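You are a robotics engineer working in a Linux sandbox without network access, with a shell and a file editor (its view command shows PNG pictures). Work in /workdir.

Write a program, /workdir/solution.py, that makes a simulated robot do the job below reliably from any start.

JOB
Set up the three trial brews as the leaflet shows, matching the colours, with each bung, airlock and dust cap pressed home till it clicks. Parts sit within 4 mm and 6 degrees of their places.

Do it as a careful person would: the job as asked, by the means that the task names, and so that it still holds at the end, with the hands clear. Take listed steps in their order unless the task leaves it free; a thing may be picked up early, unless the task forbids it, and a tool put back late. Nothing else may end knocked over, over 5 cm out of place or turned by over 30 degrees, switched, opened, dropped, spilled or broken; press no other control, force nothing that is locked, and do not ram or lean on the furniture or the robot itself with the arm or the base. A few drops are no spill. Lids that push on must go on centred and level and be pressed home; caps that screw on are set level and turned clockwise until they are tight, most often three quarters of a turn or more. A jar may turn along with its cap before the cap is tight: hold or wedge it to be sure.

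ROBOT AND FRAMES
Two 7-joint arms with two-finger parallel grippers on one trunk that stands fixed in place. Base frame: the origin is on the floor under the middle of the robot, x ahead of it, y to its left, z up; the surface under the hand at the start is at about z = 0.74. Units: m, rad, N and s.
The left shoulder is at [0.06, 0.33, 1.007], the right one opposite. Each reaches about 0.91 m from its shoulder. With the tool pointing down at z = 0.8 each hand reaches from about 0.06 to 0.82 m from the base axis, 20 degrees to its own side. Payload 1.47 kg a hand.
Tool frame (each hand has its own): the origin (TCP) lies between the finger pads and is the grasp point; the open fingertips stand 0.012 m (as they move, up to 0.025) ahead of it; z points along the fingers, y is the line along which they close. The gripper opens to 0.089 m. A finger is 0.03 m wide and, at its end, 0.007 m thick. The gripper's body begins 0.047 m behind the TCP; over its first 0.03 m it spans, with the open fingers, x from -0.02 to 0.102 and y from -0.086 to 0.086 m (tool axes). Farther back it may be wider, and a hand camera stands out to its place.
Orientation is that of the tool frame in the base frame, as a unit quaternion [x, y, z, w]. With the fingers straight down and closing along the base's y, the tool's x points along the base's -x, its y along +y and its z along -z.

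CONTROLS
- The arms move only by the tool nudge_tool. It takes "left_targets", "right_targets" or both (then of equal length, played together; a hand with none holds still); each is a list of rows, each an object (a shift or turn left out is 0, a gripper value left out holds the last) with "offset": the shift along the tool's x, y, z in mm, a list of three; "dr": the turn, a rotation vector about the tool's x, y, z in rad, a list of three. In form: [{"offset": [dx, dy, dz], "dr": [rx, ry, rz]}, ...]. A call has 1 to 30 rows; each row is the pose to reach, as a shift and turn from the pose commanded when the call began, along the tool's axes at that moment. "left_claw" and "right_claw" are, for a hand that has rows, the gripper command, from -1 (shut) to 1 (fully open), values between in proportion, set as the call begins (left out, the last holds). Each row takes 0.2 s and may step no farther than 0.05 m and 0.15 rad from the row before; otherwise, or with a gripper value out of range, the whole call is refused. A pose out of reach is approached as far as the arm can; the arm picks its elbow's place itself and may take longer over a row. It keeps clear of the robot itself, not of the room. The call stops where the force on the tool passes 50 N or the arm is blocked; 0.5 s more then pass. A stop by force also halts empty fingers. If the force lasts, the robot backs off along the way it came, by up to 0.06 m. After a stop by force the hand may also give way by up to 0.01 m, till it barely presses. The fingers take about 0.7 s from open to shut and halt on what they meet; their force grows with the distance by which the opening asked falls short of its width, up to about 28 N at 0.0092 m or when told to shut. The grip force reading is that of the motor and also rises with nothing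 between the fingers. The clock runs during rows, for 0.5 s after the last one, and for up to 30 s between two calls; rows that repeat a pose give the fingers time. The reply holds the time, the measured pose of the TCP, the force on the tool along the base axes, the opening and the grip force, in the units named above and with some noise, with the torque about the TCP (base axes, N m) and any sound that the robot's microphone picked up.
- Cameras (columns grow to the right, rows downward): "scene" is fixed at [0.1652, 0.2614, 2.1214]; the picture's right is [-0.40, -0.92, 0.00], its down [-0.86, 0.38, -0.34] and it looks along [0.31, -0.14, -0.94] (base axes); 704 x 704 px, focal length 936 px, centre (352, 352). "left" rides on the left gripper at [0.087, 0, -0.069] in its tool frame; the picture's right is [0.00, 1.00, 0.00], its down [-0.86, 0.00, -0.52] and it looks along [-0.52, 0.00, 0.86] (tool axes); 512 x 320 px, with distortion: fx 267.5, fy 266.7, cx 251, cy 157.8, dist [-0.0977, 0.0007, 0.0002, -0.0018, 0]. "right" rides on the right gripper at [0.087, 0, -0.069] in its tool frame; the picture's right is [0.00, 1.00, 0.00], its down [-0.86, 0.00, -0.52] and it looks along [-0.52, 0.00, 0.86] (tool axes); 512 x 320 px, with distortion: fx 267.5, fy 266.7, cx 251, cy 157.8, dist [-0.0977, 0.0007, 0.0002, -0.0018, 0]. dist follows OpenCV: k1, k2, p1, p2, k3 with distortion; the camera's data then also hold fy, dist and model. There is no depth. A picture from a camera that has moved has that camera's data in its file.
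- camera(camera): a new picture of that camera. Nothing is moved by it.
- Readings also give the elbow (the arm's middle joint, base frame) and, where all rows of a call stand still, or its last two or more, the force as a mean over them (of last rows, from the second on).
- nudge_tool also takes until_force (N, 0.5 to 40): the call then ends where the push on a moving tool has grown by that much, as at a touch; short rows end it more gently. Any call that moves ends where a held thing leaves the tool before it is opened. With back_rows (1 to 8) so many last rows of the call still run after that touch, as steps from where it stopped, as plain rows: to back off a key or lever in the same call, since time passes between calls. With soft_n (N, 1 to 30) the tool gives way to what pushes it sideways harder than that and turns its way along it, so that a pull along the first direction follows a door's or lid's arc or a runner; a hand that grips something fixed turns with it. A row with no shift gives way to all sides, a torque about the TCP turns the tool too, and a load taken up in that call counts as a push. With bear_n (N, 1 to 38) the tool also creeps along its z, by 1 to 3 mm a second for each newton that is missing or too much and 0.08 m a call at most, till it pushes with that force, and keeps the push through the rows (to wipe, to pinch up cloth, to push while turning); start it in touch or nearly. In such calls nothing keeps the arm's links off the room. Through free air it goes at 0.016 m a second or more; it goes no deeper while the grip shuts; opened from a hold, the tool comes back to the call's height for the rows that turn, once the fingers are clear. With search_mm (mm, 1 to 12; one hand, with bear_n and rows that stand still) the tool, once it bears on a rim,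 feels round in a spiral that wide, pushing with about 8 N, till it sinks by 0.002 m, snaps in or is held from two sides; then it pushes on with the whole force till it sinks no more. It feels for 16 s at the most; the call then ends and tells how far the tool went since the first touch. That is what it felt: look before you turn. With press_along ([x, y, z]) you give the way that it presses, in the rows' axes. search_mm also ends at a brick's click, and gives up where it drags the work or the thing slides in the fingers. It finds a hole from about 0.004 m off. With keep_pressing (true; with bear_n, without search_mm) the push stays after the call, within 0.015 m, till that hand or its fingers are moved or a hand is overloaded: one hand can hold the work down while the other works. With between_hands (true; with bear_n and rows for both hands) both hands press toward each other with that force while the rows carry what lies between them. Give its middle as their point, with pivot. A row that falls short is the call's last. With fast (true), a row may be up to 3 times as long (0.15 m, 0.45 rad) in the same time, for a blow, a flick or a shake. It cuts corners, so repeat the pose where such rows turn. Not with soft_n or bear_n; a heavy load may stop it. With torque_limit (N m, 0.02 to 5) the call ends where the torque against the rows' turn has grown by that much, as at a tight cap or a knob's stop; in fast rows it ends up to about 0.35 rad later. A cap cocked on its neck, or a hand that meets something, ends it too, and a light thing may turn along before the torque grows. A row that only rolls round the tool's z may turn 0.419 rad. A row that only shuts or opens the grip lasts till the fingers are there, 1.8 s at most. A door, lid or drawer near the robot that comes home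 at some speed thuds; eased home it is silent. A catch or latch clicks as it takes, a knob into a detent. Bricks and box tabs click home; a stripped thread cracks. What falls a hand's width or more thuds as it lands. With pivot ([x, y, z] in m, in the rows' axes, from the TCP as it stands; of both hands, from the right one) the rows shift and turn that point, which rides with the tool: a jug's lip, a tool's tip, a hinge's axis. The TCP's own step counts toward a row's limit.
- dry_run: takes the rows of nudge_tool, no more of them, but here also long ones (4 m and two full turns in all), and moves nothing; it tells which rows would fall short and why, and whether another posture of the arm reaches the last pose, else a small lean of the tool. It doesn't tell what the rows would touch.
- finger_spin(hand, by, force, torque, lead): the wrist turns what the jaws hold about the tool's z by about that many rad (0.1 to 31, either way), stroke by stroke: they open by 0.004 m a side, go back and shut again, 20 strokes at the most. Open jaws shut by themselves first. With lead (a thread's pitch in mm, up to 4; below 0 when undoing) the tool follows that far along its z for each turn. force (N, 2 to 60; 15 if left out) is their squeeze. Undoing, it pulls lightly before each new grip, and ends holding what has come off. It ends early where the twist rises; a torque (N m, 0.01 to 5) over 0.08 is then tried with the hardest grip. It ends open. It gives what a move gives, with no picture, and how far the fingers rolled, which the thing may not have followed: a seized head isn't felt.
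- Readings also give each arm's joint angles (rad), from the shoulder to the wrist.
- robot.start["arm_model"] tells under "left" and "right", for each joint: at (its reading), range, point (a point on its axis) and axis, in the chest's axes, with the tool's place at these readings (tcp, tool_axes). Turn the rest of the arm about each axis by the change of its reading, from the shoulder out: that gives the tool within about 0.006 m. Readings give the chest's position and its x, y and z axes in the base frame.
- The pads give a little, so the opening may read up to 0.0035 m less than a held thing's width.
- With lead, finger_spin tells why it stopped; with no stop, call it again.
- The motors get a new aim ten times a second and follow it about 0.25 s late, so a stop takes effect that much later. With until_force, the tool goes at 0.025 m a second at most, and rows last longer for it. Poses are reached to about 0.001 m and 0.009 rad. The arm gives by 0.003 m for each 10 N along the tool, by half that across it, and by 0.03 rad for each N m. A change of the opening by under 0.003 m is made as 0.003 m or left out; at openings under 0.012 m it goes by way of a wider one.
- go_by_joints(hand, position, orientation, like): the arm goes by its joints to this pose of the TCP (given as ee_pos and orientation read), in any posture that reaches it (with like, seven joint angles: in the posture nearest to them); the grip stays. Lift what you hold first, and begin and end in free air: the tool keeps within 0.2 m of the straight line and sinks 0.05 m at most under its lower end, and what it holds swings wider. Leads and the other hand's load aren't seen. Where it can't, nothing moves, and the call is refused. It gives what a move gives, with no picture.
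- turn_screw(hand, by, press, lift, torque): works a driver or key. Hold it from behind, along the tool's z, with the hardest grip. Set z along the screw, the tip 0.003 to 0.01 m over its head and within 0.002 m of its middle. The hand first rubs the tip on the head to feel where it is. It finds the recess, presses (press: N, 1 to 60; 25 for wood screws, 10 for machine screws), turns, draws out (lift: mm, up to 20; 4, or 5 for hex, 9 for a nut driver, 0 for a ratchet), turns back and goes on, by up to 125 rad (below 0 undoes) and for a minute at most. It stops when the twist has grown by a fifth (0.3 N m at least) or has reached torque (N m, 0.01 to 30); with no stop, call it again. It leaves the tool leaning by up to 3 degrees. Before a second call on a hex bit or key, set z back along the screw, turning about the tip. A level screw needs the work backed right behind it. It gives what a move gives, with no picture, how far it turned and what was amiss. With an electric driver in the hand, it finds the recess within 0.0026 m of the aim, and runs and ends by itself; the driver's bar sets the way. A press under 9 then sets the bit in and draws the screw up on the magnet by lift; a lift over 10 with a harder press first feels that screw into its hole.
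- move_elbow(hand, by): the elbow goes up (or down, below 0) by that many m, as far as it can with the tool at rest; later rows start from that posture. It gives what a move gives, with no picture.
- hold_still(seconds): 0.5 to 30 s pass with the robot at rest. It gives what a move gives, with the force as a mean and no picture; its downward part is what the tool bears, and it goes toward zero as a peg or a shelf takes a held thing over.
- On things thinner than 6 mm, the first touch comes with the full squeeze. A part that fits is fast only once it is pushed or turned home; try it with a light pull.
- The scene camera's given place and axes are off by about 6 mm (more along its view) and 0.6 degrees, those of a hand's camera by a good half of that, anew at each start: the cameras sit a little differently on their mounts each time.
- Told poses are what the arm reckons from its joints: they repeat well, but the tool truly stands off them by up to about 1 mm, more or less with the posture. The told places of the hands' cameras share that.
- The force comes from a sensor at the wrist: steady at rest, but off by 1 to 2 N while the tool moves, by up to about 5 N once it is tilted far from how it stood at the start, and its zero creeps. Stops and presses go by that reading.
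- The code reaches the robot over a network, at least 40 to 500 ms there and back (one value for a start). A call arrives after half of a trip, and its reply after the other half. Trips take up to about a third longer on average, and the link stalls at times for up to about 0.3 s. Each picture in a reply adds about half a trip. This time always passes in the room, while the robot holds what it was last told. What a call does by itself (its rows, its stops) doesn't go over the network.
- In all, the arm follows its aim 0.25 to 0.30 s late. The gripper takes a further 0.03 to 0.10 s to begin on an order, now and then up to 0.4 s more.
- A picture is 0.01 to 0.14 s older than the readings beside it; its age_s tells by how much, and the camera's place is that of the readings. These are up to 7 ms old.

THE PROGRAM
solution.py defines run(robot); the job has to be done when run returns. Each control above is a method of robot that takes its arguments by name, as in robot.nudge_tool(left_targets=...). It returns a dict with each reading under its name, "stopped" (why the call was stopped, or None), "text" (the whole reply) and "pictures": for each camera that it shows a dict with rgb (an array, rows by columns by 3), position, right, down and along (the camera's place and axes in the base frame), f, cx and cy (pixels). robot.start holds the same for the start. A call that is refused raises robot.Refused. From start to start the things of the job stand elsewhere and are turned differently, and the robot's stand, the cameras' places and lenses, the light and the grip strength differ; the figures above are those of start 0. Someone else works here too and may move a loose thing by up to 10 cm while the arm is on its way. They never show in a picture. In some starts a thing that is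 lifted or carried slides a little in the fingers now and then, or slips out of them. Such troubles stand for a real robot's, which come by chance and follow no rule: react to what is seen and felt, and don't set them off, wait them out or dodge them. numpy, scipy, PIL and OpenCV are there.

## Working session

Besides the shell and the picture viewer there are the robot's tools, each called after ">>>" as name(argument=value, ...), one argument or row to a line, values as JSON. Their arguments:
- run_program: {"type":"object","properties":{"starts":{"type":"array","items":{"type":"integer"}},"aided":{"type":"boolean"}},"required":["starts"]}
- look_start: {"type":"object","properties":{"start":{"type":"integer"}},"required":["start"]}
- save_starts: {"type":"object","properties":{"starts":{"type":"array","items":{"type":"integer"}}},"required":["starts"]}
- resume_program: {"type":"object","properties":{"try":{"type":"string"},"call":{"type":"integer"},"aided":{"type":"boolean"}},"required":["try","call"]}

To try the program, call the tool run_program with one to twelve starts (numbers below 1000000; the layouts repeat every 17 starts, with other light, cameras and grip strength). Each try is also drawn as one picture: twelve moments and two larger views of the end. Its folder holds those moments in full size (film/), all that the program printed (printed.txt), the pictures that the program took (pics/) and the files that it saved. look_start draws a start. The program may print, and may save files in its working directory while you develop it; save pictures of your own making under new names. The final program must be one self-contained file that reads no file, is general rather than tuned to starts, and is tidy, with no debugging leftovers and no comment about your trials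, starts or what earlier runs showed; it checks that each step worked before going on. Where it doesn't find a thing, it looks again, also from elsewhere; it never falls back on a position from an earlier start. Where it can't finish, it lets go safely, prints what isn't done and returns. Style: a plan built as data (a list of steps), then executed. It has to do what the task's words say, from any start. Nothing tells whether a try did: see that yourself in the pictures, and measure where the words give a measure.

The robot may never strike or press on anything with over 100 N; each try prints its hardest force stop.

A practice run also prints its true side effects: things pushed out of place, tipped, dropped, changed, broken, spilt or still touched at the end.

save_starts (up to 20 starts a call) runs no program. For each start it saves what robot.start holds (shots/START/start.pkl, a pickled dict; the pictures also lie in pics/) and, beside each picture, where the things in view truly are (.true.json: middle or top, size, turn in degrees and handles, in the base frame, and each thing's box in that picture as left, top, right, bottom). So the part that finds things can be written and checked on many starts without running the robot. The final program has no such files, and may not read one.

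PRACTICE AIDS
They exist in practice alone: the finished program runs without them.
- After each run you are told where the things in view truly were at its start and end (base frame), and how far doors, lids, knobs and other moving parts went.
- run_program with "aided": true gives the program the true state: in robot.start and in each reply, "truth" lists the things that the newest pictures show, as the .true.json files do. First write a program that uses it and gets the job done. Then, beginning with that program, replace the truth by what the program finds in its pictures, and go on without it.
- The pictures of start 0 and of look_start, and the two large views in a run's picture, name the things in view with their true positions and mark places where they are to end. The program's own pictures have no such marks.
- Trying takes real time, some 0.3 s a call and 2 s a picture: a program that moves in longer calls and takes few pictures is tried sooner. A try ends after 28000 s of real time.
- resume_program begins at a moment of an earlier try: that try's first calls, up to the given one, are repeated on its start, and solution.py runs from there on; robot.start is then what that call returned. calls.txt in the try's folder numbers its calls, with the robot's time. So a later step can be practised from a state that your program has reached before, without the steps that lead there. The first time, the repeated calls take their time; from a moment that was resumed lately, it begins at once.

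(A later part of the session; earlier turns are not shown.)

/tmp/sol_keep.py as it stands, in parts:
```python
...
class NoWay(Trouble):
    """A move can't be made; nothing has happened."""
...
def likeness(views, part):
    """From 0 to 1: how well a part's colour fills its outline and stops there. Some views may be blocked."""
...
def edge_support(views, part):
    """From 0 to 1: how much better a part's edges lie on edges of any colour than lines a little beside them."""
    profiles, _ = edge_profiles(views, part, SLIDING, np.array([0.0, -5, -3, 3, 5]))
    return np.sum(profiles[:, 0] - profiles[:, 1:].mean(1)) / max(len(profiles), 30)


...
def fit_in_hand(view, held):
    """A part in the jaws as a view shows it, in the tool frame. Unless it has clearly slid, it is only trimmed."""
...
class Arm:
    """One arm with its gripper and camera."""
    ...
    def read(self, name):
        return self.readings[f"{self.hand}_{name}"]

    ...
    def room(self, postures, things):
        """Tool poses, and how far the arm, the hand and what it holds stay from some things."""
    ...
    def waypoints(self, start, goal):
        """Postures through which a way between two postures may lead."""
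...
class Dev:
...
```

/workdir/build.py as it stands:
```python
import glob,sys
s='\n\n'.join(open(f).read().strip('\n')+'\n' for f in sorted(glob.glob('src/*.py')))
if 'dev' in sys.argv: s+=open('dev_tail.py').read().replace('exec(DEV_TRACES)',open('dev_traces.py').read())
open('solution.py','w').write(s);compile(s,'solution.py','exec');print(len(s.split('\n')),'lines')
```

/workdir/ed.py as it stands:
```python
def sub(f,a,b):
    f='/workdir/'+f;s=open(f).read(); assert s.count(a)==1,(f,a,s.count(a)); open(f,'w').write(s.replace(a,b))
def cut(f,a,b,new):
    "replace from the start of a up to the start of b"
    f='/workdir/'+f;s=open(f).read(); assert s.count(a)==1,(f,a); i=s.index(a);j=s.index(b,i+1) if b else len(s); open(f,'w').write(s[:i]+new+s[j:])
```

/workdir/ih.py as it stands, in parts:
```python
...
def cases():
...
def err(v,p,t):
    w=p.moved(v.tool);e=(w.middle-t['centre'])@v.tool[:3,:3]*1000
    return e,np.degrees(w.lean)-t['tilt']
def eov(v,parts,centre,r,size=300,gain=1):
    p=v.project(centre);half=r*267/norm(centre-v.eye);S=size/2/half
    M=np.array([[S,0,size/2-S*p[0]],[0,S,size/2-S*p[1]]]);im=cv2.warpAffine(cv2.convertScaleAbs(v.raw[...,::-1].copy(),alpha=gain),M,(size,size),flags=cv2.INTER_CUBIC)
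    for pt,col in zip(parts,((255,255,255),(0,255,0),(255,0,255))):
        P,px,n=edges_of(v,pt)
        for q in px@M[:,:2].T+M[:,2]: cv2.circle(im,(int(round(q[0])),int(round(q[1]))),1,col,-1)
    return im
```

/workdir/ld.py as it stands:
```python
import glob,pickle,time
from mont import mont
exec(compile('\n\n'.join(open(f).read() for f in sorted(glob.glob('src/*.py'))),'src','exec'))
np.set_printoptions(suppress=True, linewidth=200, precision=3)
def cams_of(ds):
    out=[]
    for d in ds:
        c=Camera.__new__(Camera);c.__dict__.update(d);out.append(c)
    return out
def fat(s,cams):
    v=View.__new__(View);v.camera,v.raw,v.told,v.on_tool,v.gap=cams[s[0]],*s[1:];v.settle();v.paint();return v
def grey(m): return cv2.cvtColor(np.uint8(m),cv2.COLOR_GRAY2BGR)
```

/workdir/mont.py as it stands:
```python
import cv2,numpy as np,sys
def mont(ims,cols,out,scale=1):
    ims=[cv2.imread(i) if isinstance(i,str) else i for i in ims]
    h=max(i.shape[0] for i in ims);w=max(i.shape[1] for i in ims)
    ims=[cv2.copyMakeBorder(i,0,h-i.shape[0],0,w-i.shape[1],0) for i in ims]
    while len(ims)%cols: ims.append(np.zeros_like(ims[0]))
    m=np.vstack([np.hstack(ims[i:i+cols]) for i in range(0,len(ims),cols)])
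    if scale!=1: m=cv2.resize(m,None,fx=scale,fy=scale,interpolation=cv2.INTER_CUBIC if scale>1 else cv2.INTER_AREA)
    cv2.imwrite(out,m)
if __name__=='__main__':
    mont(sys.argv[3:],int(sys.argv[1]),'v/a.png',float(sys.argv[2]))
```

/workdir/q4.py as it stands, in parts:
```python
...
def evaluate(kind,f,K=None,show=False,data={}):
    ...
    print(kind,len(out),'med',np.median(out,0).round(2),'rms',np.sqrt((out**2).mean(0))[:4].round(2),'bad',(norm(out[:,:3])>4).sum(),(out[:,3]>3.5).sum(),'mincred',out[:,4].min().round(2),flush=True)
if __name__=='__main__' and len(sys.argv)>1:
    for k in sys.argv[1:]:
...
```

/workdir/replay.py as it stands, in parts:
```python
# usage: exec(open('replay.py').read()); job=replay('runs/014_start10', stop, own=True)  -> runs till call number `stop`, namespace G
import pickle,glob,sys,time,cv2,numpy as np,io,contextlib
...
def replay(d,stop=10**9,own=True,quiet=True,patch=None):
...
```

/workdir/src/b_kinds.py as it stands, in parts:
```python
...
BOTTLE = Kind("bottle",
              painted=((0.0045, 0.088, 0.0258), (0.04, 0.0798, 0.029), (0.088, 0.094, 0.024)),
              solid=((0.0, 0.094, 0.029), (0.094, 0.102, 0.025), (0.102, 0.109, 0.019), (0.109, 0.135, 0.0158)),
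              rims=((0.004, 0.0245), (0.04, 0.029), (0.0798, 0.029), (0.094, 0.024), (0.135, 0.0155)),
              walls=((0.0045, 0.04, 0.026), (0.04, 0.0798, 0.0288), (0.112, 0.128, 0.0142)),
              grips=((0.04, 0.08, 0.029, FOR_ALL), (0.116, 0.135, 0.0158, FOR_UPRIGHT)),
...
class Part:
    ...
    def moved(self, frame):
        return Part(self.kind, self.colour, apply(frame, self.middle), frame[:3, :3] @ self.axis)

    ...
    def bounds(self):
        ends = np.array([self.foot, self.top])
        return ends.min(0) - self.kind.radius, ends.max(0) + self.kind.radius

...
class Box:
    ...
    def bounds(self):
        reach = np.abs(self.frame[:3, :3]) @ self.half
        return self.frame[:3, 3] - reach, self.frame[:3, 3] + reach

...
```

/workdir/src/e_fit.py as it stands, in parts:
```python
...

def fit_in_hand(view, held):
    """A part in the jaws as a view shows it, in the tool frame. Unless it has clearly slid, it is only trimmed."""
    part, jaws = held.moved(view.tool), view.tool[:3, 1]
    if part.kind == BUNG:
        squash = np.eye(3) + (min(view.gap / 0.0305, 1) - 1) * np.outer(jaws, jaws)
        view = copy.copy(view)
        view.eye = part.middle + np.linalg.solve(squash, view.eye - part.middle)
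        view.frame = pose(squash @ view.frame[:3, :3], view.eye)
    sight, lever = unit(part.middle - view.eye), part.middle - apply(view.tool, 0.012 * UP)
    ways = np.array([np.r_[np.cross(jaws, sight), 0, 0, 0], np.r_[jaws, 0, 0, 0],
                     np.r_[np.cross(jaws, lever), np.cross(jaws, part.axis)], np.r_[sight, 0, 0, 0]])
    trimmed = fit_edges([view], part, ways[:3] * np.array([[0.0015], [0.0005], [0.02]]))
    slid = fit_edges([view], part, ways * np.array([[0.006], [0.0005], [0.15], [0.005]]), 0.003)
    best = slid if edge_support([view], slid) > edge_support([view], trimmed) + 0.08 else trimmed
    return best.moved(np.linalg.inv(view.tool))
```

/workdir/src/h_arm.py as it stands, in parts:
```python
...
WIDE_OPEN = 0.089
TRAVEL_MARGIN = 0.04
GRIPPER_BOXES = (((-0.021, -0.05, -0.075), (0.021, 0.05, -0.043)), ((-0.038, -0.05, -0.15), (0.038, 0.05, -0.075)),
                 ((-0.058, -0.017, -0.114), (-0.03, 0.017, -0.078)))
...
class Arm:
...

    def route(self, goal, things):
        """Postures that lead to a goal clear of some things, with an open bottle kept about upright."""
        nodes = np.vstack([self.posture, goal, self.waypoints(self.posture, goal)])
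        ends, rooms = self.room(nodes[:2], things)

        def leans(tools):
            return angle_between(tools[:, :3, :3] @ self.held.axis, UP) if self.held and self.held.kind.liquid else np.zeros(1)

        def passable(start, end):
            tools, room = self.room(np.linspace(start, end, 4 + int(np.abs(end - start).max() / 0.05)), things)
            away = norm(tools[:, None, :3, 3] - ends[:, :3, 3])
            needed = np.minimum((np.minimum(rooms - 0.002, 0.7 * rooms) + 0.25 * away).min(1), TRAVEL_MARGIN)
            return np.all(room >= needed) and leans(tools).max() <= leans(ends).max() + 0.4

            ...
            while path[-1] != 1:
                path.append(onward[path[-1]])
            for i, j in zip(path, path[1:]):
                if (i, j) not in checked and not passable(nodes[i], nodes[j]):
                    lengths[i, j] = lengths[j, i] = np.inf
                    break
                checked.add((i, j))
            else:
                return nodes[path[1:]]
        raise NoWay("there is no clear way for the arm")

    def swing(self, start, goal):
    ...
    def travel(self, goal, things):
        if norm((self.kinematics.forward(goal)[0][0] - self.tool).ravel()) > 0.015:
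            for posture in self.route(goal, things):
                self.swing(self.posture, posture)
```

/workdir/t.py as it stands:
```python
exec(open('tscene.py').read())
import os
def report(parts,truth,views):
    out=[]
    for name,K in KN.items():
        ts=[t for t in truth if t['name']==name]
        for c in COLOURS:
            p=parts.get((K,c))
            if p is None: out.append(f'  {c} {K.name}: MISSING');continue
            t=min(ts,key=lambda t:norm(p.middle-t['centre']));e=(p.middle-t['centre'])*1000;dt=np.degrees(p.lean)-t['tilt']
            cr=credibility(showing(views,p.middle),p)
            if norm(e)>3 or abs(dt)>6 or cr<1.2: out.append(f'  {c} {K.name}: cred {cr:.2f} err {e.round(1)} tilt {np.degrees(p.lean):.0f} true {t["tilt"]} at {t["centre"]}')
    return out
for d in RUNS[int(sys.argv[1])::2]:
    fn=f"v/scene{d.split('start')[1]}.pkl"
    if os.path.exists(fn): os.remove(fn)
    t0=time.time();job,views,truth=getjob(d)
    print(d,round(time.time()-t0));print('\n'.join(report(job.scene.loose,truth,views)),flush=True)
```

```bash
cd /workdir; sed -n 212,275p runs/020_start15/log.txt | uniq -c | cut -c1-220; cat > r1.py <<'E'
exec(open('replay.py').read())
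job=replay('runs/020_start15',1030,own=True)
import dill
E
python3 -c "import dill" ; python3 -c "import cloudpickle"; cat tscene.py | head -30
```

```text
      1  913  1143  = probe -0.5 off [0.9, 0.6] F [-1.3, 1.2, 3.6]
      1  917  1147  = probe -0.5 off [0.9, 0.5] F [-1.0, 1.3, 3.3]
      1  922  1153  = probe 17.6 off [0.1, 0.9] F [-1.3, 2.5, 4.0]
      1  929  1159  !  snap
      1  930  1160  = push off [1.2, 3.1, 0.5] F [-1.1, 2.5, 8.7] clicked True
      1  932  1163 place yellow airlock
      1  942  1175  = prepare yellow airlock at [0.463, -0.258, 0.765] lean 89.5 az -115 | ERR [0.1, 2.3, 1.4] tilt 90 cred 1.35  0.4 r fam(0.024, 75, 1) c0.7(h0.5) lean14 az65 op46
      1  953  1188  = look_past yellow airlock at [0.463, -0.255, 0.84] lean 90.3 az -115 | ERR [0.3, 2.5, 0.5] tilt 90 in hand [-9.1, 0.3, 21.3] [ 0.969  0.    -0.248] gap 0.0301
      1  953  1188  = take gap 0.0301 in hand [-9.1, 0.3, 21.3] [ 0.969  0.    -0.248]
      1  953  1188  = replan r fam() c0.8(h0.0) lean76 az90 op47
      1  954  1192  ! stopped (right hand): the held thing left the tool; the commanded pose is now the measured one thud
      1  954  1192  TROUBLE in travel : the yellow airlock slipped out of the fingers
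      1  954  1192 recover 
      1  954  1192 survey 
      1  998  1260 = survey missing [] cam [[0.0, 1.4, -5.2, -0.7, -3.4, -5.7], [-0.9, 0.4, 1.6, 1.4, -2.3, -6.4]]
      1  998  1260 place yellow airlock
      1 1009  1279  = prepare yellow airlock at [0.435, -0.041, 0.755] lean 89.0 az 88 | ERR [-1.8, 0.4, -0.1] tilt 90 cred 1.26  0.7 l fam(0.024, 90, -1) c1.3(h0.8) lean1 az88 op46
      1 1010  1281  TROUBLE in travel : there is no clear way for the arm
      1 1010  1281 recover 
      1 1010  1281 place yellow airlock
      1 1019  1291  = prepare yellow airlock at [0.435, -0.041, 0.755] lean 90.2 az 89 | ERR [-1.6, 0.1, -0.1] tilt 90 cred 1.23  0.6 l fam(0.024, 90, -1) c1.2(h0.8) lean0 az-91 op46
      1 1030  1303  = look_past yellow airlock at [0.435, -0.041, 0.83] lean 90.4 az 89 | ERR [-1.3, 0.3, 0.1] tilt 90 in hand [7.2, 0.4, 13.6] [-1.    -0.     0.007] gap 0.0295
      1 1030  1303  = take gap 0.0295 in hand [7.2, 0.4, 13.6] [-1.    -0.     0.007]
      1 1030  1303  = replan l fam() c0.4(h0.0) lean90 az-105 op46
     38 1030  1303  TROUBLE in travel : there is no clear way for the arm
      1 1034  1312  = look_past yellow airlock at [0.54, -0.051, 0.962] lean 115.5 az -180 | ERR [-1.0, -1.0, 0.1] tilt 115 in hand [7.3, 0.5, 13.6] [-1.    -0.     0.006] gap 0.0295
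      1 1038  1316  = look_past yellow airlock at [0.652, 0.118, 0.968] lean 70.3 az -60 | ERR [-0.9, 0.2, -0.5] tilt 70 in hand [7.3, 0.5, 13.7] [-1.     0.     0.006] gap 0.0295
exec(open('data.py').read())
class Fake:
    Refused=KeyError
def describe(r):
    if r is None: return None
    T=r.tool;return f"{r.arm.hand[0]} fam{r.hold.family} c{r.cost:.1f}(h{r.hold.cost:.1f}) lean{np.degrees(angle_between(T[:3,2],-UP)):.0f} az{np.degrees(np.arctan2(T[1,2],T[0,2])):.0f} op{r.opening*1000:.0f}"
def getjob(d):
    s=int(d.split('start')[1]);f=Fake();f.start=pickle.load(open(f'shots/{s}/start.pkl','rb'))
    job=Job(f);cams,views,truth=ready(d);sc=job.scene
    import os
    fn=f'v/scene{s}.pkl'
    if os.path.exists(fn):
        P=pickle.load(open(fn,'rb'));sc.search=lambda v:None;sc.take_in(views);del sc.search
        for k,c,m,a in P: sc.loose[KINDS[k],c]=Part(KINDS[k],c,m,a)
    else:
        sc.take_in(views)
        if not sc.missing(): pickle.dump([(KINDS.index(p.kind),p.colour,p.middle,p.axis) for p in sc.loose.values()],open(fn,'wb'))
    for a in job.arms: a.readings[a.hand+'_joint angles']=a.parked
    return job,views,truthTraceback (most recent call last):
  File "<string>", line 1, in <module>
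    import dill
ModuleNotFoundError: No module named 'dill'
Traceback (most recent call last):
  File "<string>", line 1, in <module>
    import cloudpickle
ModuleNotFoundError: No module named 'cloudpickle'
```

```bash
cd /workdir && cat > r1.py <<'E'
exec(open('replay.py').read())
def patch():
    inner=Arm.route
    def route(self,goal,things):
        try: return inner(self,goal,things)
        except NoWay:
            if not hasattr(Dev,'seen') or Dev.seen!=Dev.n:
                Dev.seen=Dev.n
                tools,rooms=self.room(np.array([self.posture,goal]),things)
                print(Dev.n,self.hand,'start',self.posture,'goal',goal,'rooms',rooms,file=sys.stderr)
                print(tools[:,:3],file=sys.stderr)
                for th in things:
                    t,r=self.room(np.array([self.posture,goal]),[th])
                    if r.min()<0.04: print('   ',type(th).__name__,str(th)[:40] if isinstance(th,Part) else np.round(th.bounds(),2).tolist(),r,file=sys.stderr)
                print('   nodes',len(self.waypoints(self.posture,goal)),file=sys.stderr)
                W=self.waypoints(self.posture,goal)
                print(np.c_[W,self.room(W,things)[1]],file=sys.stderr)
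            raise
    Arm.route=route
job=replay('runs/020_start15',1031,own=True,patch=patch)
E
OMP_NUM_THREADS=1 python3 r1.py; sed -n '/^100[0-9] /p;/^101[0-9] /p;/^103[0-4] /p' runs/020_start15/calls.log | cut -c1-200
```

```text
1000 1269.7 go_by_joints left   {} -> [0.5072, -0.1182, 0.8685] F[1.1, -0.3, 0.1] M[-0.01, 0.16, -0.09] gap 0.0887  
1003 1273.0 go_by_joints left   {} -> [0.3509, -0.0879, 0.8711] F[0.2, 0.2, -0.3] M[-0.08, 0.03, -0.04] gap 0.0887  
1006 1276.0 go_by_joints left   {} -> [0.2685, 0.0561, 0.9024] F[0.7, 0.2, -0.1] M[-0.08, 0.12, -0.05] gap 0.0887  
1007 1277.7 go_by_joints left   {} -> [0.3647, 0.0195, 0.8659] F[0.6, 0.0, -0.2] M[-0.07, 0.09, -0.06] gap 0.0887  
1010 1280.9 nudge_tool left 1 [0, 0, 0] {'left_claw': 0.03370786516853941} -> [0.3644, 0.0194, 0.8661] F[0.7, 0.1, -0.3] M[-0.07, 0.11, -0.07] gap 0.0461  
1013 1284.2 go_by_joints left   {} -> [0.2976, 0.0292, 0.9307] F[0.0, -0.3, -0.1] M[-0.01, 0.02, -0.04] gap 0.0461  
1014 1286.0 go_by_joints left   {} -> [0.4236, -0.1441, 0.8704] F[-0.1, -0.4, -0.1] M[0.01, -0.01, -0.04] gap 0.0461  
1017 1290.0 go_by_joints left   {} -> [0.3414, -0.0294, 0.8669] F[-0.1, 0.2, -0.2] M[-0.06, -0.01, -0.05] gap 0.0461  
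1031 1309.4 go_by_joints left   {} -> [0.5276, -0.0507, 1.2114] F[-0.2, -0.7, -0.1] M[0.04, 0.01, 0.01] gap 0.0295  
1032 1311.1 go_by_joints left   {} -> [0.528, -0.0499, 0.9711] F[-0.4, -0.1, -0.4] M[-0.04, -0.05, -0.03] gap 0.0295  1010 left start [ 0.686  0.014 -0.023  2.368  0.504  0.777  1.342] goal [ 0.786  0.332 -0.014  1.985 -0.012  0.837 -0.818] rooms [0.032 0.029]
[[[ 0.472  0.865 -0.172  0.364]
  [ 0.813 -0.502 -0.295  0.019]
  [-0.341 -0.001 -0.94   0.867]]

 [[-0.028 -1.     0.001  0.435]
  [-0.999  0.028  0.018 -0.033]
  [-0.018 -0.    -1.     0.844]]]
    Part blue brew [0.032 0.029]
   nodes 31
[[ 0.681 -0.077 -0.032  2.315  0.441  0.91   1.42   0.04 ]
 [ 0.635 -0.444 -0.064  2.617  0.388  0.986  1.403  0.06 ]
 [ 0.689 -0.17  -0.055  2.178  0.376  1.124  1.517  0.06 ]
 [ 0.637 -0.575 -0.088  2.552  0.327  1.171  1.479  0.06 ]
 [ 0.733 -0.196 -0.109  1.895  0.33   1.414  1.624  0.06 ]
 [ 0.679 -0.535 -0.108  2.18   0.294  1.477  1.605  0.06 ]
 [ 0.695  0.07  -0.036  2.133  0.347  1.035  0.84  -0.021]
 [ 0.646 -0.364 -0.071  2.545  0.3    1.072  0.796  0.06 ]
 [ 0.7   -0.011 -0.053  1.995  0.31   1.245  0.91   0.059]
 [ 0.718 -0.432 -0.059  2.353  0.281  1.297  0.954  0.06 ]
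 [ 0.716 -0.026 -0.082  1.702  0.291  1.543  0.99   0.06 ]
 [ 0.693 -0.358 -0.122  2.055  0.246  1.536  0.935  0.06 ]
 [ 0.725  0.18  -0.028  1.992  0.22   1.098  0.295  0.016]
 [ 0.719 -0.184 -0.04   2.352  0.203  1.103  0.288  0.037]
 [ 0.73   0.108 -0.04   1.849  0.201  1.309  0.337  0.06 ]
 [ 0.747 -0.31  -0.044  2.264  0.184  1.308  0.359  0.06 ]
 [ 0.736  0.104 -0.058  1.541  0.194  1.617  0.387  0.06 ]
 [ 0.739 -0.333 -0.072  2.034  0.164  1.562  0.372  0.06 ]
 [ 0.764  0.24  -0.022  1.924  0.091  1.075 -0.25   0.018]
 [ 0.778 -0.229 -0.017  2.473  0.087  0.994 -0.235  0.06 ]
 [ 0.767  0.17  -0.028  1.782  0.082  1.287 -0.234  0.053]
 [ 0.751 -0.268 -0.042  2.27   0.064  1.237 -0.259  0.06 ]
 [ 0.77   0.169 -0.037  1.468  0.08   1.601 -0.214  0.06 ]
 [ 0.785 -0.283 -0.033  1.933  0.067  1.586 -0.193  0.06 ]
 [ 0.786  0.257 -0.014  1.933 -0.012  0.964 -0.819  0.032]
 [ 0.789 -0.113 -0.015  2.415 -0.02   0.852 -0.811  0.06 ]
 [ 0.786  0.18  -0.014  1.798 -0.012  1.176 -0.821  0.06 ]
 [ 0.782 -0.356 -0.019  2.293 -0.021  1.217 -0.826  0.06 ]
 [ 0.787  0.168 -0.014  1.498 -0.011  1.487 -0.825  0.06 ]
 [ 0.775 -0.174 -0.022  1.898 -0.018  1.429 -0.843  0.06 ]
 [ 0.104 -0.836 -0.053  2.245 -0.04   1.732  0.062  0.06 ]]
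1030 left start [ 0.677  0.325  0.096  2.    -0.042  0.819 -0.796] goal [-0.118  0.675  0.071  1.778  1.296  1.748  0.674] rooms [0.027 0.027]
[[[-0.022 -1.    -0.     0.435]
  [-1.     0.022  0.001 -0.032]
  [-0.001  0.    -1.     0.844]]

 [[-0.002  0.966 -0.259  0.542]
  [-0.007 -0.259 -0.966  0.109]
  [-1.    -0.     0.007  0.931]]]
    Box [[0.44, -0.02, 0.74], [0.73, 0.11, 0.78]] [0.037 0.06 ]
    Part yellow brew [0.06  0.035]
    Part blue brew [0.027 0.027]
   nodes 30
[[ 0.673  0.249  0.101  1.948 -0.031  0.946 -0.804  0.029]
 [ 0.664 -0.109  0.116  2.425  0.017  0.826 -0.825  0.06 ]
 [ 0.667  0.17   0.108  1.815 -0.02   1.158 -0.811  0.054]
 [ 0.673 -0.312  0.129  2.29   0.043  1.163 -0.814  0.06 ]
 [ 0.655  0.156  0.126  1.518 -0.02   1.469 -0.812  0.06 ]
 [ 0.666 -0.227  0.135  1.948  0.031  1.419 -0.8    0.06 ]
 [ 0.438  0.548  0.131  1.451  0.255  1.562 -0.551 -0.008]
 [ 0.39   0.127  0.125  2.057  0.293  1.398 -0.657  0.022]
 [ 0.436  0.515  0.132  1.276  0.264  1.763 -0.497  0.03 ]
 [ 0.385 -0.086  0.124  2.081  0.31   1.582 -0.618  0.06 ]
 [ 0.448  0.638  0.136  0.767  0.293  2.133 -0.376  0.06 ]
 [ 0.391  0.033  0.085  1.561  0.31   1.975 -0.522  0.06 ]
 [ 0.196  0.81   0.162  1.152  0.567  1.933 -0.099 -0.011]
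 [ 0.134  0.341  0.118  1.803  0.552  1.827 -0.281 -0.01 ]
 [ 0.188  0.776  0.172  0.998  0.617  2.087  0.021  0.027]
 [ 0.125  0.26   0.117  1.789  0.57   1.914 -0.238  0.02 ]
 [ 0.134  0.235  0.087  1.407  0.702  2.256  0.018  0.06 ]
 [-0.014  0.8    0.147  1.35   0.94   1.944  0.357 -0.014]
 [-0.091  0.409  0.078  1.935  0.842  1.927  0.11   0.06 ]
 [-0.028  0.701  0.158  1.306  0.999  2.025  0.488  0.043]
 [-0.102  0.282  0.088  1.888  0.906  2.041  0.254  0.06 ]
 [-0.036  0.64   0.165  1.133  1.118  2.138  0.722  0.06 ]
 [-0.129  0.147  0.07   1.816  0.986  2.197  0.42   0.06 ]
 [-0.126  0.572  0.076  1.798  1.314  1.771  0.756  0.029]
 [-0.202  0.232  0.018  2.253  1.211  1.84   0.609  0.06 ]
 [-0.139  0.432  0.085  1.788  1.35   1.81   0.903  0.06 ]
 [-0.262  0.047 -0.018  2.299  1.178  1.954  0.72   0.06 ]
 [-0.155  0.303  0.096  1.692  1.415  1.858  1.132  0.06 ]
 [-0.243 -0.086  0.008  2.173  1.317  2.002  1.     0.06 ]
 [ 0.104 -0.836 -0.053  2.245 -0.04   1.732  0.062  0.06 ]]
```

```bash
cd /workdir && python3 - <<'E'
from ed import *
sub('src/h_arm.py',"TRAVEL_MARGIN = 0.04\n","AMPLE_MARGIN, TIGHT_MARGIN = 0.04, 0.018                           # kept from things on the way\n")
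sub('src/h_arm.py','''    def route(self, goal, things):
        """Postures that lead to a goal clear of some things, with an open bottle kept about upright."""''','''    def route(self, goal, things, margin):
        """Postures that lead to a goal clear of some things, with an open bottle kept about upright; none if there is no way."""''')
sub('src/h_arm.py',"0.25 * away).min(1), TRAVEL_MARGIN)","0.25 * away).min(1), margin)")
sub('src/h_arm.py','''                return nodes[path[1:]]
        raise NoWay("there is no clear way for the arm")
''','''                return list(nodes[path[1:]])
        return []
''')
sub('src/h_arm.py','''            for posture in self.route(goal, things):
                self.swing''','''            route = self.route(goal, things, AMPLE_MARGIN) or self.route(goal, things, TIGHT_MARGIN)
            if not route:
                raise NoWay("there is no clear way for the arm")
            for posture in route:
                self.swing''')
E
OMP_NUM_THREADS=1 python3 q4.py bottle bung
```

```text
   019_start11 101 red bottle [ 0.1 -0.5 -1.5] -1 -> [ 1.3 -0.3 -7.3] 3
   019_start11 137 red bottle [ 2.2  0.1 -6.8] -2 -> [ 1.6  0.2 -7.2] -1
   019_start11 141 red bottle [ 0.4 -0.  -6.8] -1 -> [ 0.4 -0.  -6.7] -1
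   019_start7 137 yellow bottle [ 2.2 -0.3 -5.4] 0 -> [ 2.1 -0.2 -4.9] 1
   019_start7 142 yellow bottle [ 2.2  0.  -4.7] 1 -> [ 2.2  0.1 -4.7] 1
   020_start9 67 red bottle [ 0.4  0.9 -0.2] 0 -> [-8.4  0.9  1. ] 4
bottle 105 med [-0.44 -0.47  0.47  0.36  1.24] rms [1.69 1.16 0.86 0.69] bad 6 1 mincred 0.82
   019_start11 266 yellow bung [-5.4  1.1 -0.1] -3 -> [-4.   0.9  1.7] -3
   020_start12 263 red bung [-5.6  2.5 -0.2] -2 -> [-3.3  2.5  2.8] -2
   020_start13 296 blue bung [-4.8  1.4  7. ] -2 -> [-7.8  1.4  4. ] 1
   020_start9 193 red bung [-5.5 -0.9  7. ] -2 -> [-8.7 -1.   3.8] 2
bung 111 med [ 0.43 -0.3   0.47  1.11  1.24] rms [1.84 0.91 1.12 1.46] bad 4 0 mincred 0.67
```

```bash
cd /workdir && cat > q5.py <<'E'
exec(open('ih.py').read())
ims=[]
for d,n,v,a,b,t in cases():
    if a.kind.name=='bottle' and ((d,n) in (('019_start11',101),('020_start9',67),('019_start7',137)) or d=='019_start7' and 110<n<137):
        m=fit_in_hand(v,a)
        print(d,n,a.middle,a.axis,m.middle,m.axis,[round(edge_support([v],p.moved(v.tool)),2) for p in (a,m)],[round(likeness([v],p.moved(v.tool)),2) for p in (a,m)], t and err(v,a,t))
        ims.append(eov(v,[a.moved(v.tool),m.moved(v.tool)],m.moved(v.tool).middle,0.09,450))
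cv2.imwrite('v/a.png',np.hstack(ims))
E
OMP_NUM_THREADS=1 python3 q5.py
```

```text
019_start11 101 [-0.03   0.     0.063] [ 0.489  0.    -0.872] [-0.029  0.001  0.057] [ 0.554 -0.    -0.833] [np.float32(0.19), np.float32(0.28)] [np.float64(0.55), np.float64(0.54)] (array([ 0.052, -0.387, -1.533]), np.float64(-0.7710124615796149))
019_start7 133 [-0.015 -0.     0.066] [ 0.26  -0.    -0.966] [-0.015  0.     0.066] [ 0.255 -0.    -0.967] [np.float32(0.23), np.float32(0.33)] [np.float64(0.78), np.float64(0.78)] (array([-0.203, -0.024, -1.703]), np.float64(-0.8571790594293544))
019_start7 137 [-0.015  0.     0.066] [ 0.261 -0.    -0.965] [-0.015  0.     0.067] [ 0.272 -0.    -0.962] [np.float32(0.09), np.float32(0.17)] [np.float64(0.48), np.float64(0.48)] (array([ 1.864, -0.247, -5.473]), np.float64(0.23733201173499777))
020_start9 67 [-0.031  0.     0.064] [ 0.496 -0.    -0.868] [-0.031  0.     0.064] [ 0.498 -0.    -0.867] [np.float32(0.15), np.float32(0.19)] [np.float64(0.56), np.float64(0.56)] (array([ 0.536,  0.909, -0.139]), np.float64(0.09986906792108852))
```

View /workdir/v/a.png

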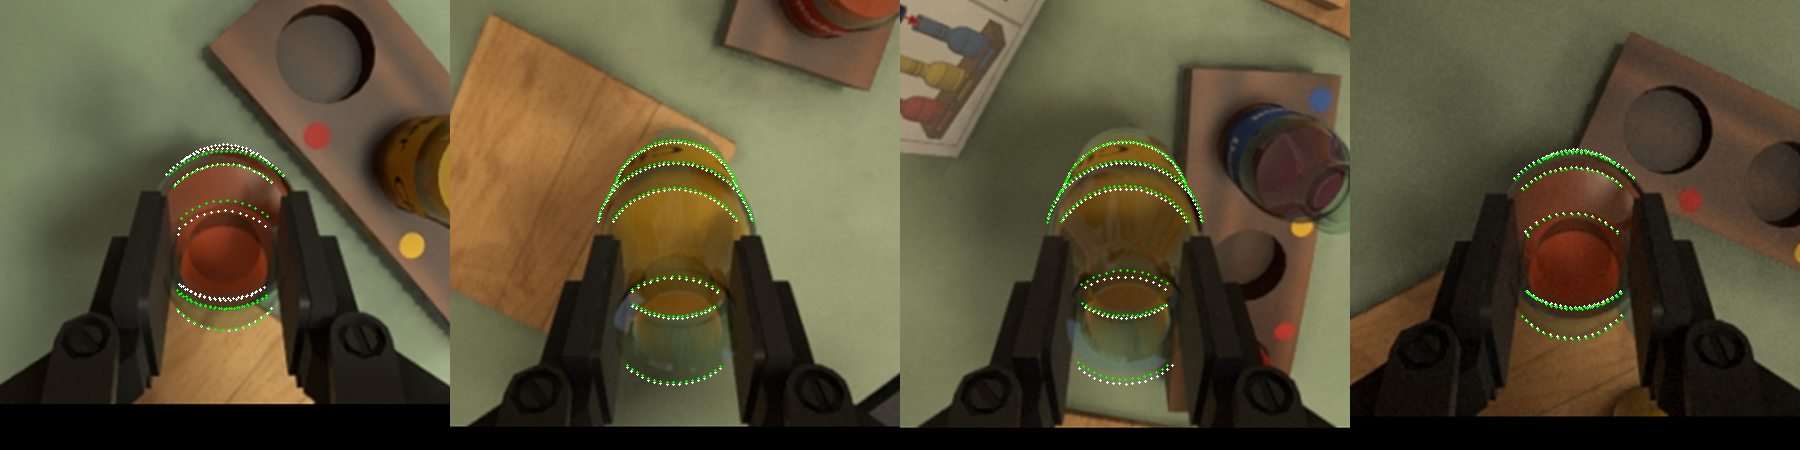

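```bash
cd /workdir && cat > q6.py <<'E'
exec(open('q4.py').read().split("if __name__")[0])
import inspect
S=open('src/e_fit.py').read();S=S[S.index('def fit_in_hand'):]
for k in sys.argv[1:]:
  for m in ('0.08','0.11','0.14'):
    exec(S.replace('+ 0.08 else',f'+ {m} else'));print(m,end=' ');evaluate(k,fit_in_hand)
E
(OMP_NUM_THREADS=1 python3 q6.py bottle bung > o0.txt &  OMP_NUM_THREADS=1 python3 q6.py airlock "dust cap" > o1.txt; wait); cat o0.txt o1.txt
```

```text
0.08 bottle 105 med [-0.44 -0.47  0.47  0.36  1.24] rms [1.69 1.16 0.86 0.69] bad 6 1 mincred 0.82
0.11 bottle 105 med [-0.54 -0.45  0.43  0.36  1.24] rms [1.22 0.82 0.86 0.48] bad 2 0 mincred 0.82
0.14 bottle 105 med [-0.54 -0.45  0.43  0.36  1.24] rms [1.22 0.83 0.86 0.48] bad 2 0 mincred 0.82
0.08 bung 111 med [ 0.43 -0.3   0.47  1.11  1.24] rms [1.84 0.91 1.12 1.46] bad 4 0 mincred 0.67
0.11 bung 111 med [ 0.13 -0.36  0.47  1.08  1.24] rms [1.85 0.91 1.12 1.37] bad 5 0 mincred 0.67
0.14 bung 111 med [ 0.13 -0.36  0.47  1.08  1.24] rms [1.85 0.91 1.12 1.37] bad 5 0 mincred 0.67
0.08 airlock 121 med [ 0.07 -0.52  0.72  0.65  1.33] rms [1.51 1.13 1.22 0.88] bad 4 0 mincred 0.75
0.11 airlock 121 med [-0.04 -0.52  0.72  0.73  1.27] rms [1.53 1.15 1.21 0.95] bad 7 0 mincred 0.74
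0.14 airlock 121 med [ 0.01 -0.52  0.72  0.73  1.26] rms [1.58 1.16 1.21 0.97] bad 9 0 mincred 0.74
0.08 dust cap 106 med [-0.16 -0.55  0.12  0.32  1.72] rms [1.25 0.97 0.98 0.83] bad 0 1 mincred 0.92
0.11 dust cap 106 med [-0.16 -0.55  0.12  0.32  1.72] rms [1.25 0.97 0.98 0.83] bad 0 1 mincred 0.92
0.14 dust cap 106 med [-0.16 -0.55  0.12  0.32  1.72] rms [1.25 0.97 0.98 0.83] bad 0 1 mincred 0.92
```

```bash
cd /workdir && python3 - <<'E'
from ed import *
sub('src/e_fit.py','''    best = slid if edge_support([view], slid) > edge_support([view], trimmed) + 0.08 else trimmed
''','''    clearly = 0.12 if part.kind == BOTTLE else 0.08
    best = slid if edge_support([view], slid) > edge_support([view], trimmed) + clearly else trimmed
''')
E
cat data.py | head -50; (OMP_NUM_THREADS=1 python3 t.py 0 > o0.txt 2>&1 &  OMP_NUM_THREADS=1 python3 t.py 1 > o1.txt 2>&1; wait); cat o0.txt o1.txt
```

```text
import pickle,glob,sys,time
from scipy.optimize import least_squares
from mont import mont
for f in sorted(glob.glob('src/*.py')): exec(compile(open(f).read(),f,'exec'))
np.set_printoptions(suppress=True,linewidth=200,precision=4)
def load(d):
    log=pickle.load(open(d+'/log.pkl','rb'));cams={};views=[];truth={}
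    for e in log:
        h=e['hand'];r=e['read'];T=pose(Rotation.from_quat(r[h+'_orientation']).as_matrix(),r[h+'_ee_pos'])
        if h not in cams: cams[h]=Camera(e['pic'],T)
        v=View(cams[h],e['pic'],T,r[h+'_finger_gap']);v.hand=h;views.append(v)
        for t in (e.get('truth') or []): truth[(t['name'],tuple(t['centre']))]=t
    for h,c in cams.items():
        M=np.array([np.linalg.inv(v.tool)@v.told for v in views if v.hand==h])
        c.on_tool=pose(Rotation.from_matrix(M[:,:3,:3]).mean().as_matrix(),M[:,:3,3].mean(0))
    for v in views: v.tool=v.told@np.linalg.inv(v.camera.on_tool)
    return cams,views,list(truth.values())
RUNS=[f'runs/006_start{s}' for s in (0,1,2,3,4,6,8,11,12,14)]
def calib(d,cams,views):
    x=pickle.load(open('cal.pkl','rb'))[d]
    for k,c in enumerate(cams.values()): c.error=x[6*k:6*k+6].copy()
    for v in views: v.settle()
def paint(cams,views):
    for h,c in cams.items():
        px=np.concatenate([w.raw[w.open>0][::7] for w in views if w.hand==h]).astype(float)
        g=(px[:,1]>px[:,0]*0.95)&(px[:,1]>px[:,2]*1.15)&(px[:,1]>60);c.table_colour=np.median(px[g],0)
    for v in views: v.paint()
def ready(d):
    cams,views,truth=load(d);calib(d,cams,views);paint(cams,views);return cams,views,truth
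KN={'trial bottle':BOTTLE,'bored bung':BUNG,'airlock':AIRLOCK,'dust cap':CAP}
def overlay(v,parts,centre,r,size=300,solid=False):
    p=v.project(centre);half=r*267/norm(centre-v.eye);S=size/2/half
    M=np.array([[S,0,size/2-S*p[0]],[0,S,size/2-S*p[1]]]);im=cv2.warpAffine(v.raw[...,::-1].copy(),M,(size,size),flags=cv2.INTER_CUBIC)
    g=(np.indices((size,size))[::-1].reshape(2,-1).T-M[:,2])/S;rays=v.rays(g)
    for pt in parts:
        for cyl,col in ((pt.kind.painted,(255,255,255)),(pt.kind.solid,(255,255,0)))[:1+solid]:
            m=(outline_distance(v.eye,rays,pt.foot,pt.axis,cyl).reshape(size,size)<0).astype('u1')
            e=(m-cv2.erode(m,np.ones((3,3))))>0;e&=(np.indices(e.shape).sum(0)%4<2);im[e]=col
    return im
def close0():
    cams,views,truth=load(RUNS[0]);calib(RUNS[0],cams,views)
    extra=[]
    for c in pickle.load(open('runs/004_start0/log.pkl','rb')):
        (h,p),=c['pictures'].items();v=View(cams[h],p,Camera.told(p)@np.linalg.inv(cams[h].on_tool),.0888);v.hand=h;extra.append(v)
    paint(cams,views+extra);return cams,views,extra,truth
def fits(d):
    K={k.name:k for k in KN.values()}
    return [(Part(K[n],c,m,a),t) for n,c,m,a,t in pickle.load(open('fits.pkl','rb'))[d]]
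def close10():
    cams,views,truth=load('runs/005_start10');calibrate(views);ex=[]
runs/006_start0 32
  yellow airlock: cred 1.04 err [-1.1 -0.2  2.1] tilt 93 true 90 at [0.844, -0.195, 0.754]
  blue airlock: cred 1.15 err [-0.1  0.9  0.6] tilt 88 true 90 at [0.695, -0.258, 0.765]
runs/006_start2 33
  yellow airlock: cred 1.11 err [ 2.3 -1.7 -1.6] tilt 75 true 75 at [0.699, -0.455, 0.759]
  blue airlock: cred 1.15 err [ 1.7  0.3 -0.2] tilt 88 true 90 at [0.838, -0.285, 0.755]
runs/006_start4 32
  yellow bottle: cred 1.15 err [ 0.9 -1.   0.5] tilt 0 true 0 at [0.554, 0.303, 0.817]
runs/006_start8 31
  red bung: cred 1.36 err [ 4.4  0.6 -2.3] tilt 73 true 70 at [0.549, -0.313, 0.755]
  yellow bung: cred 1.20 err [3.1 0.9 0. ] tilt 180 true 180 at [0.517, -0.18, 0.754]
  blue bung: cred 1.17 err [3.7 1.9 2.7] tilt 70 true 90 at [0.542, -0.244, 0.755]
  red airlock: cred 1.06 err [ 1.1  1.9 -2. ] tilt 0 true 1 at [0.775, -0.161, 0.788]
  yellow airlock: cred 0.85 err [3.6 1.2 1.1] tilt 93 true 90 at [0.836, -0.224, 0.754]
  blue airlock: cred 0.94 err [3.4 0.5 1.3] tilt 91 true 90 at [0.835, -0.308, 0.754]
  red dust cap: cred 1.40 err [ 3.6  1.  -2.2] tilt 12 true 0 at [0.617, -0.275, 0.756]
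  yellow dust cap: cred 1.34 err [ 4.7 -0.6 -4.3] tilt 0 true 0 at [0.656, -0.358, 0.756]
  blue dust cap: cred 1.47 err [2.3 1.8 0.5] tilt 0 true 0 at [0.676, -0.187, 0.756]
runs/006_start12 29
  blue bottle: cred 1.50 err [-2.6 -0.2 -1.6] tilt 89 true 90 at [0.353, 0.414, 0.769]
  red bung: cred 1.67 err [2.8 0.4 1.5] tilt 88 true 90 at [0.476, -0.395, 0.755]
  yellow airlock: cred 1.21 err [2.8 0.1 2.3] tilt 90 true 90 at [0.495, -0.315, 0.765]
  blue airlock: cred 1.13 err [ 2.2 -0.   1.5] tilt 7 true 7 at [0.651, -0.368, 0.787]
runs/006_start1 35
  yellow airlock: cred 1.17 err [-0.3  0.7  1.3] tilt 89 true 90 at [0.683, -0.229, 0.764]
runs/006_start3 29
  red bottle: cred 1.19 err [-0.2 -0.9  0.5] tilt 0 true 0 at [0.7, 0.326, 0.817]
  blue bottle: cred 1.11 err [-1.2 -1.2  0.5] tilt 0 true 0 at [0.625, 0.239, 0.817]
  red airlock: cred 1.16 err [-1.1 -1.5  1.7] tilt 91 true 90 at [0.899, -0.271, 0.754]
  blue airlock: cred 1.12 err [ 0.2 -2.5 -1.8] tilt 77 true 78 at [0.769, -0.498, 0.758]
runs/006_start6 31
  yellow airlock: cred 1.14 err [-0.3  0.5  0.3] tilt 48 true 50 at [0.751, -0.267, 0.775]
  blue airlock: cred 1.10 err [ 0.4 -0.4 -2. ] tilt 0 true 0 at [0.703, -0.341, 0.788]
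runs/006_start11 27
  yellow airlock: cred 1.13 err [1.4 0.3 0.8] tilt 89 true 90 at [0.616, -0.498, 0.765]
  blue airlock: cred 1.15 err [0.  0.2 0.7] tilt 91 true 90 at [0.71, -0.527, 0.755]
runs/006_start14 30
  red bottle: cred 1.17 err [-0.8 -0.1  0.5] tilt 0 true 0 at [0.749, 0.447, 0.817]
  red airlock: cred 1.19 err [-1.2  1.7  0.2] tilt 69 true 71 at [0.834, -0.139, 0.759]
  yellow airlock: cred 0.99 err [-1.   1.6  0. ] tilt 91 true 90 at [0.851, -0.217, 0.755]
```

```bash
cd /workdir && python3 build.py dev && grep -c slipped runs/01[69]_*/log.txt runs/020_*/log.txt | grep -v ":0"; grep -h slipped runs/01[4-9]_*/log.txt runs/020_*/log.txt
```

```text
2195 lines
runs/020_start15/log.txt:3
  78   153  TROUBLE in travel : the yellow bottle slipped out of the fingers
 128   219   TROUBLE in travel : the red bottle slipped out of the fingers
    raise Trouble(f"the {lost} slipped out of the fingers")
<run_path>.Trouble: the red bottle slipped out of the fingers
  93   150  TROUBLE in take : the yellow bottle slipped out of the fingers
 954  1192  TROUBLE in travel : the yellow airlock slipped out of the fingers
1119  1419  TROUBLE in take : the red dust cap slipped out of the fingers
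```

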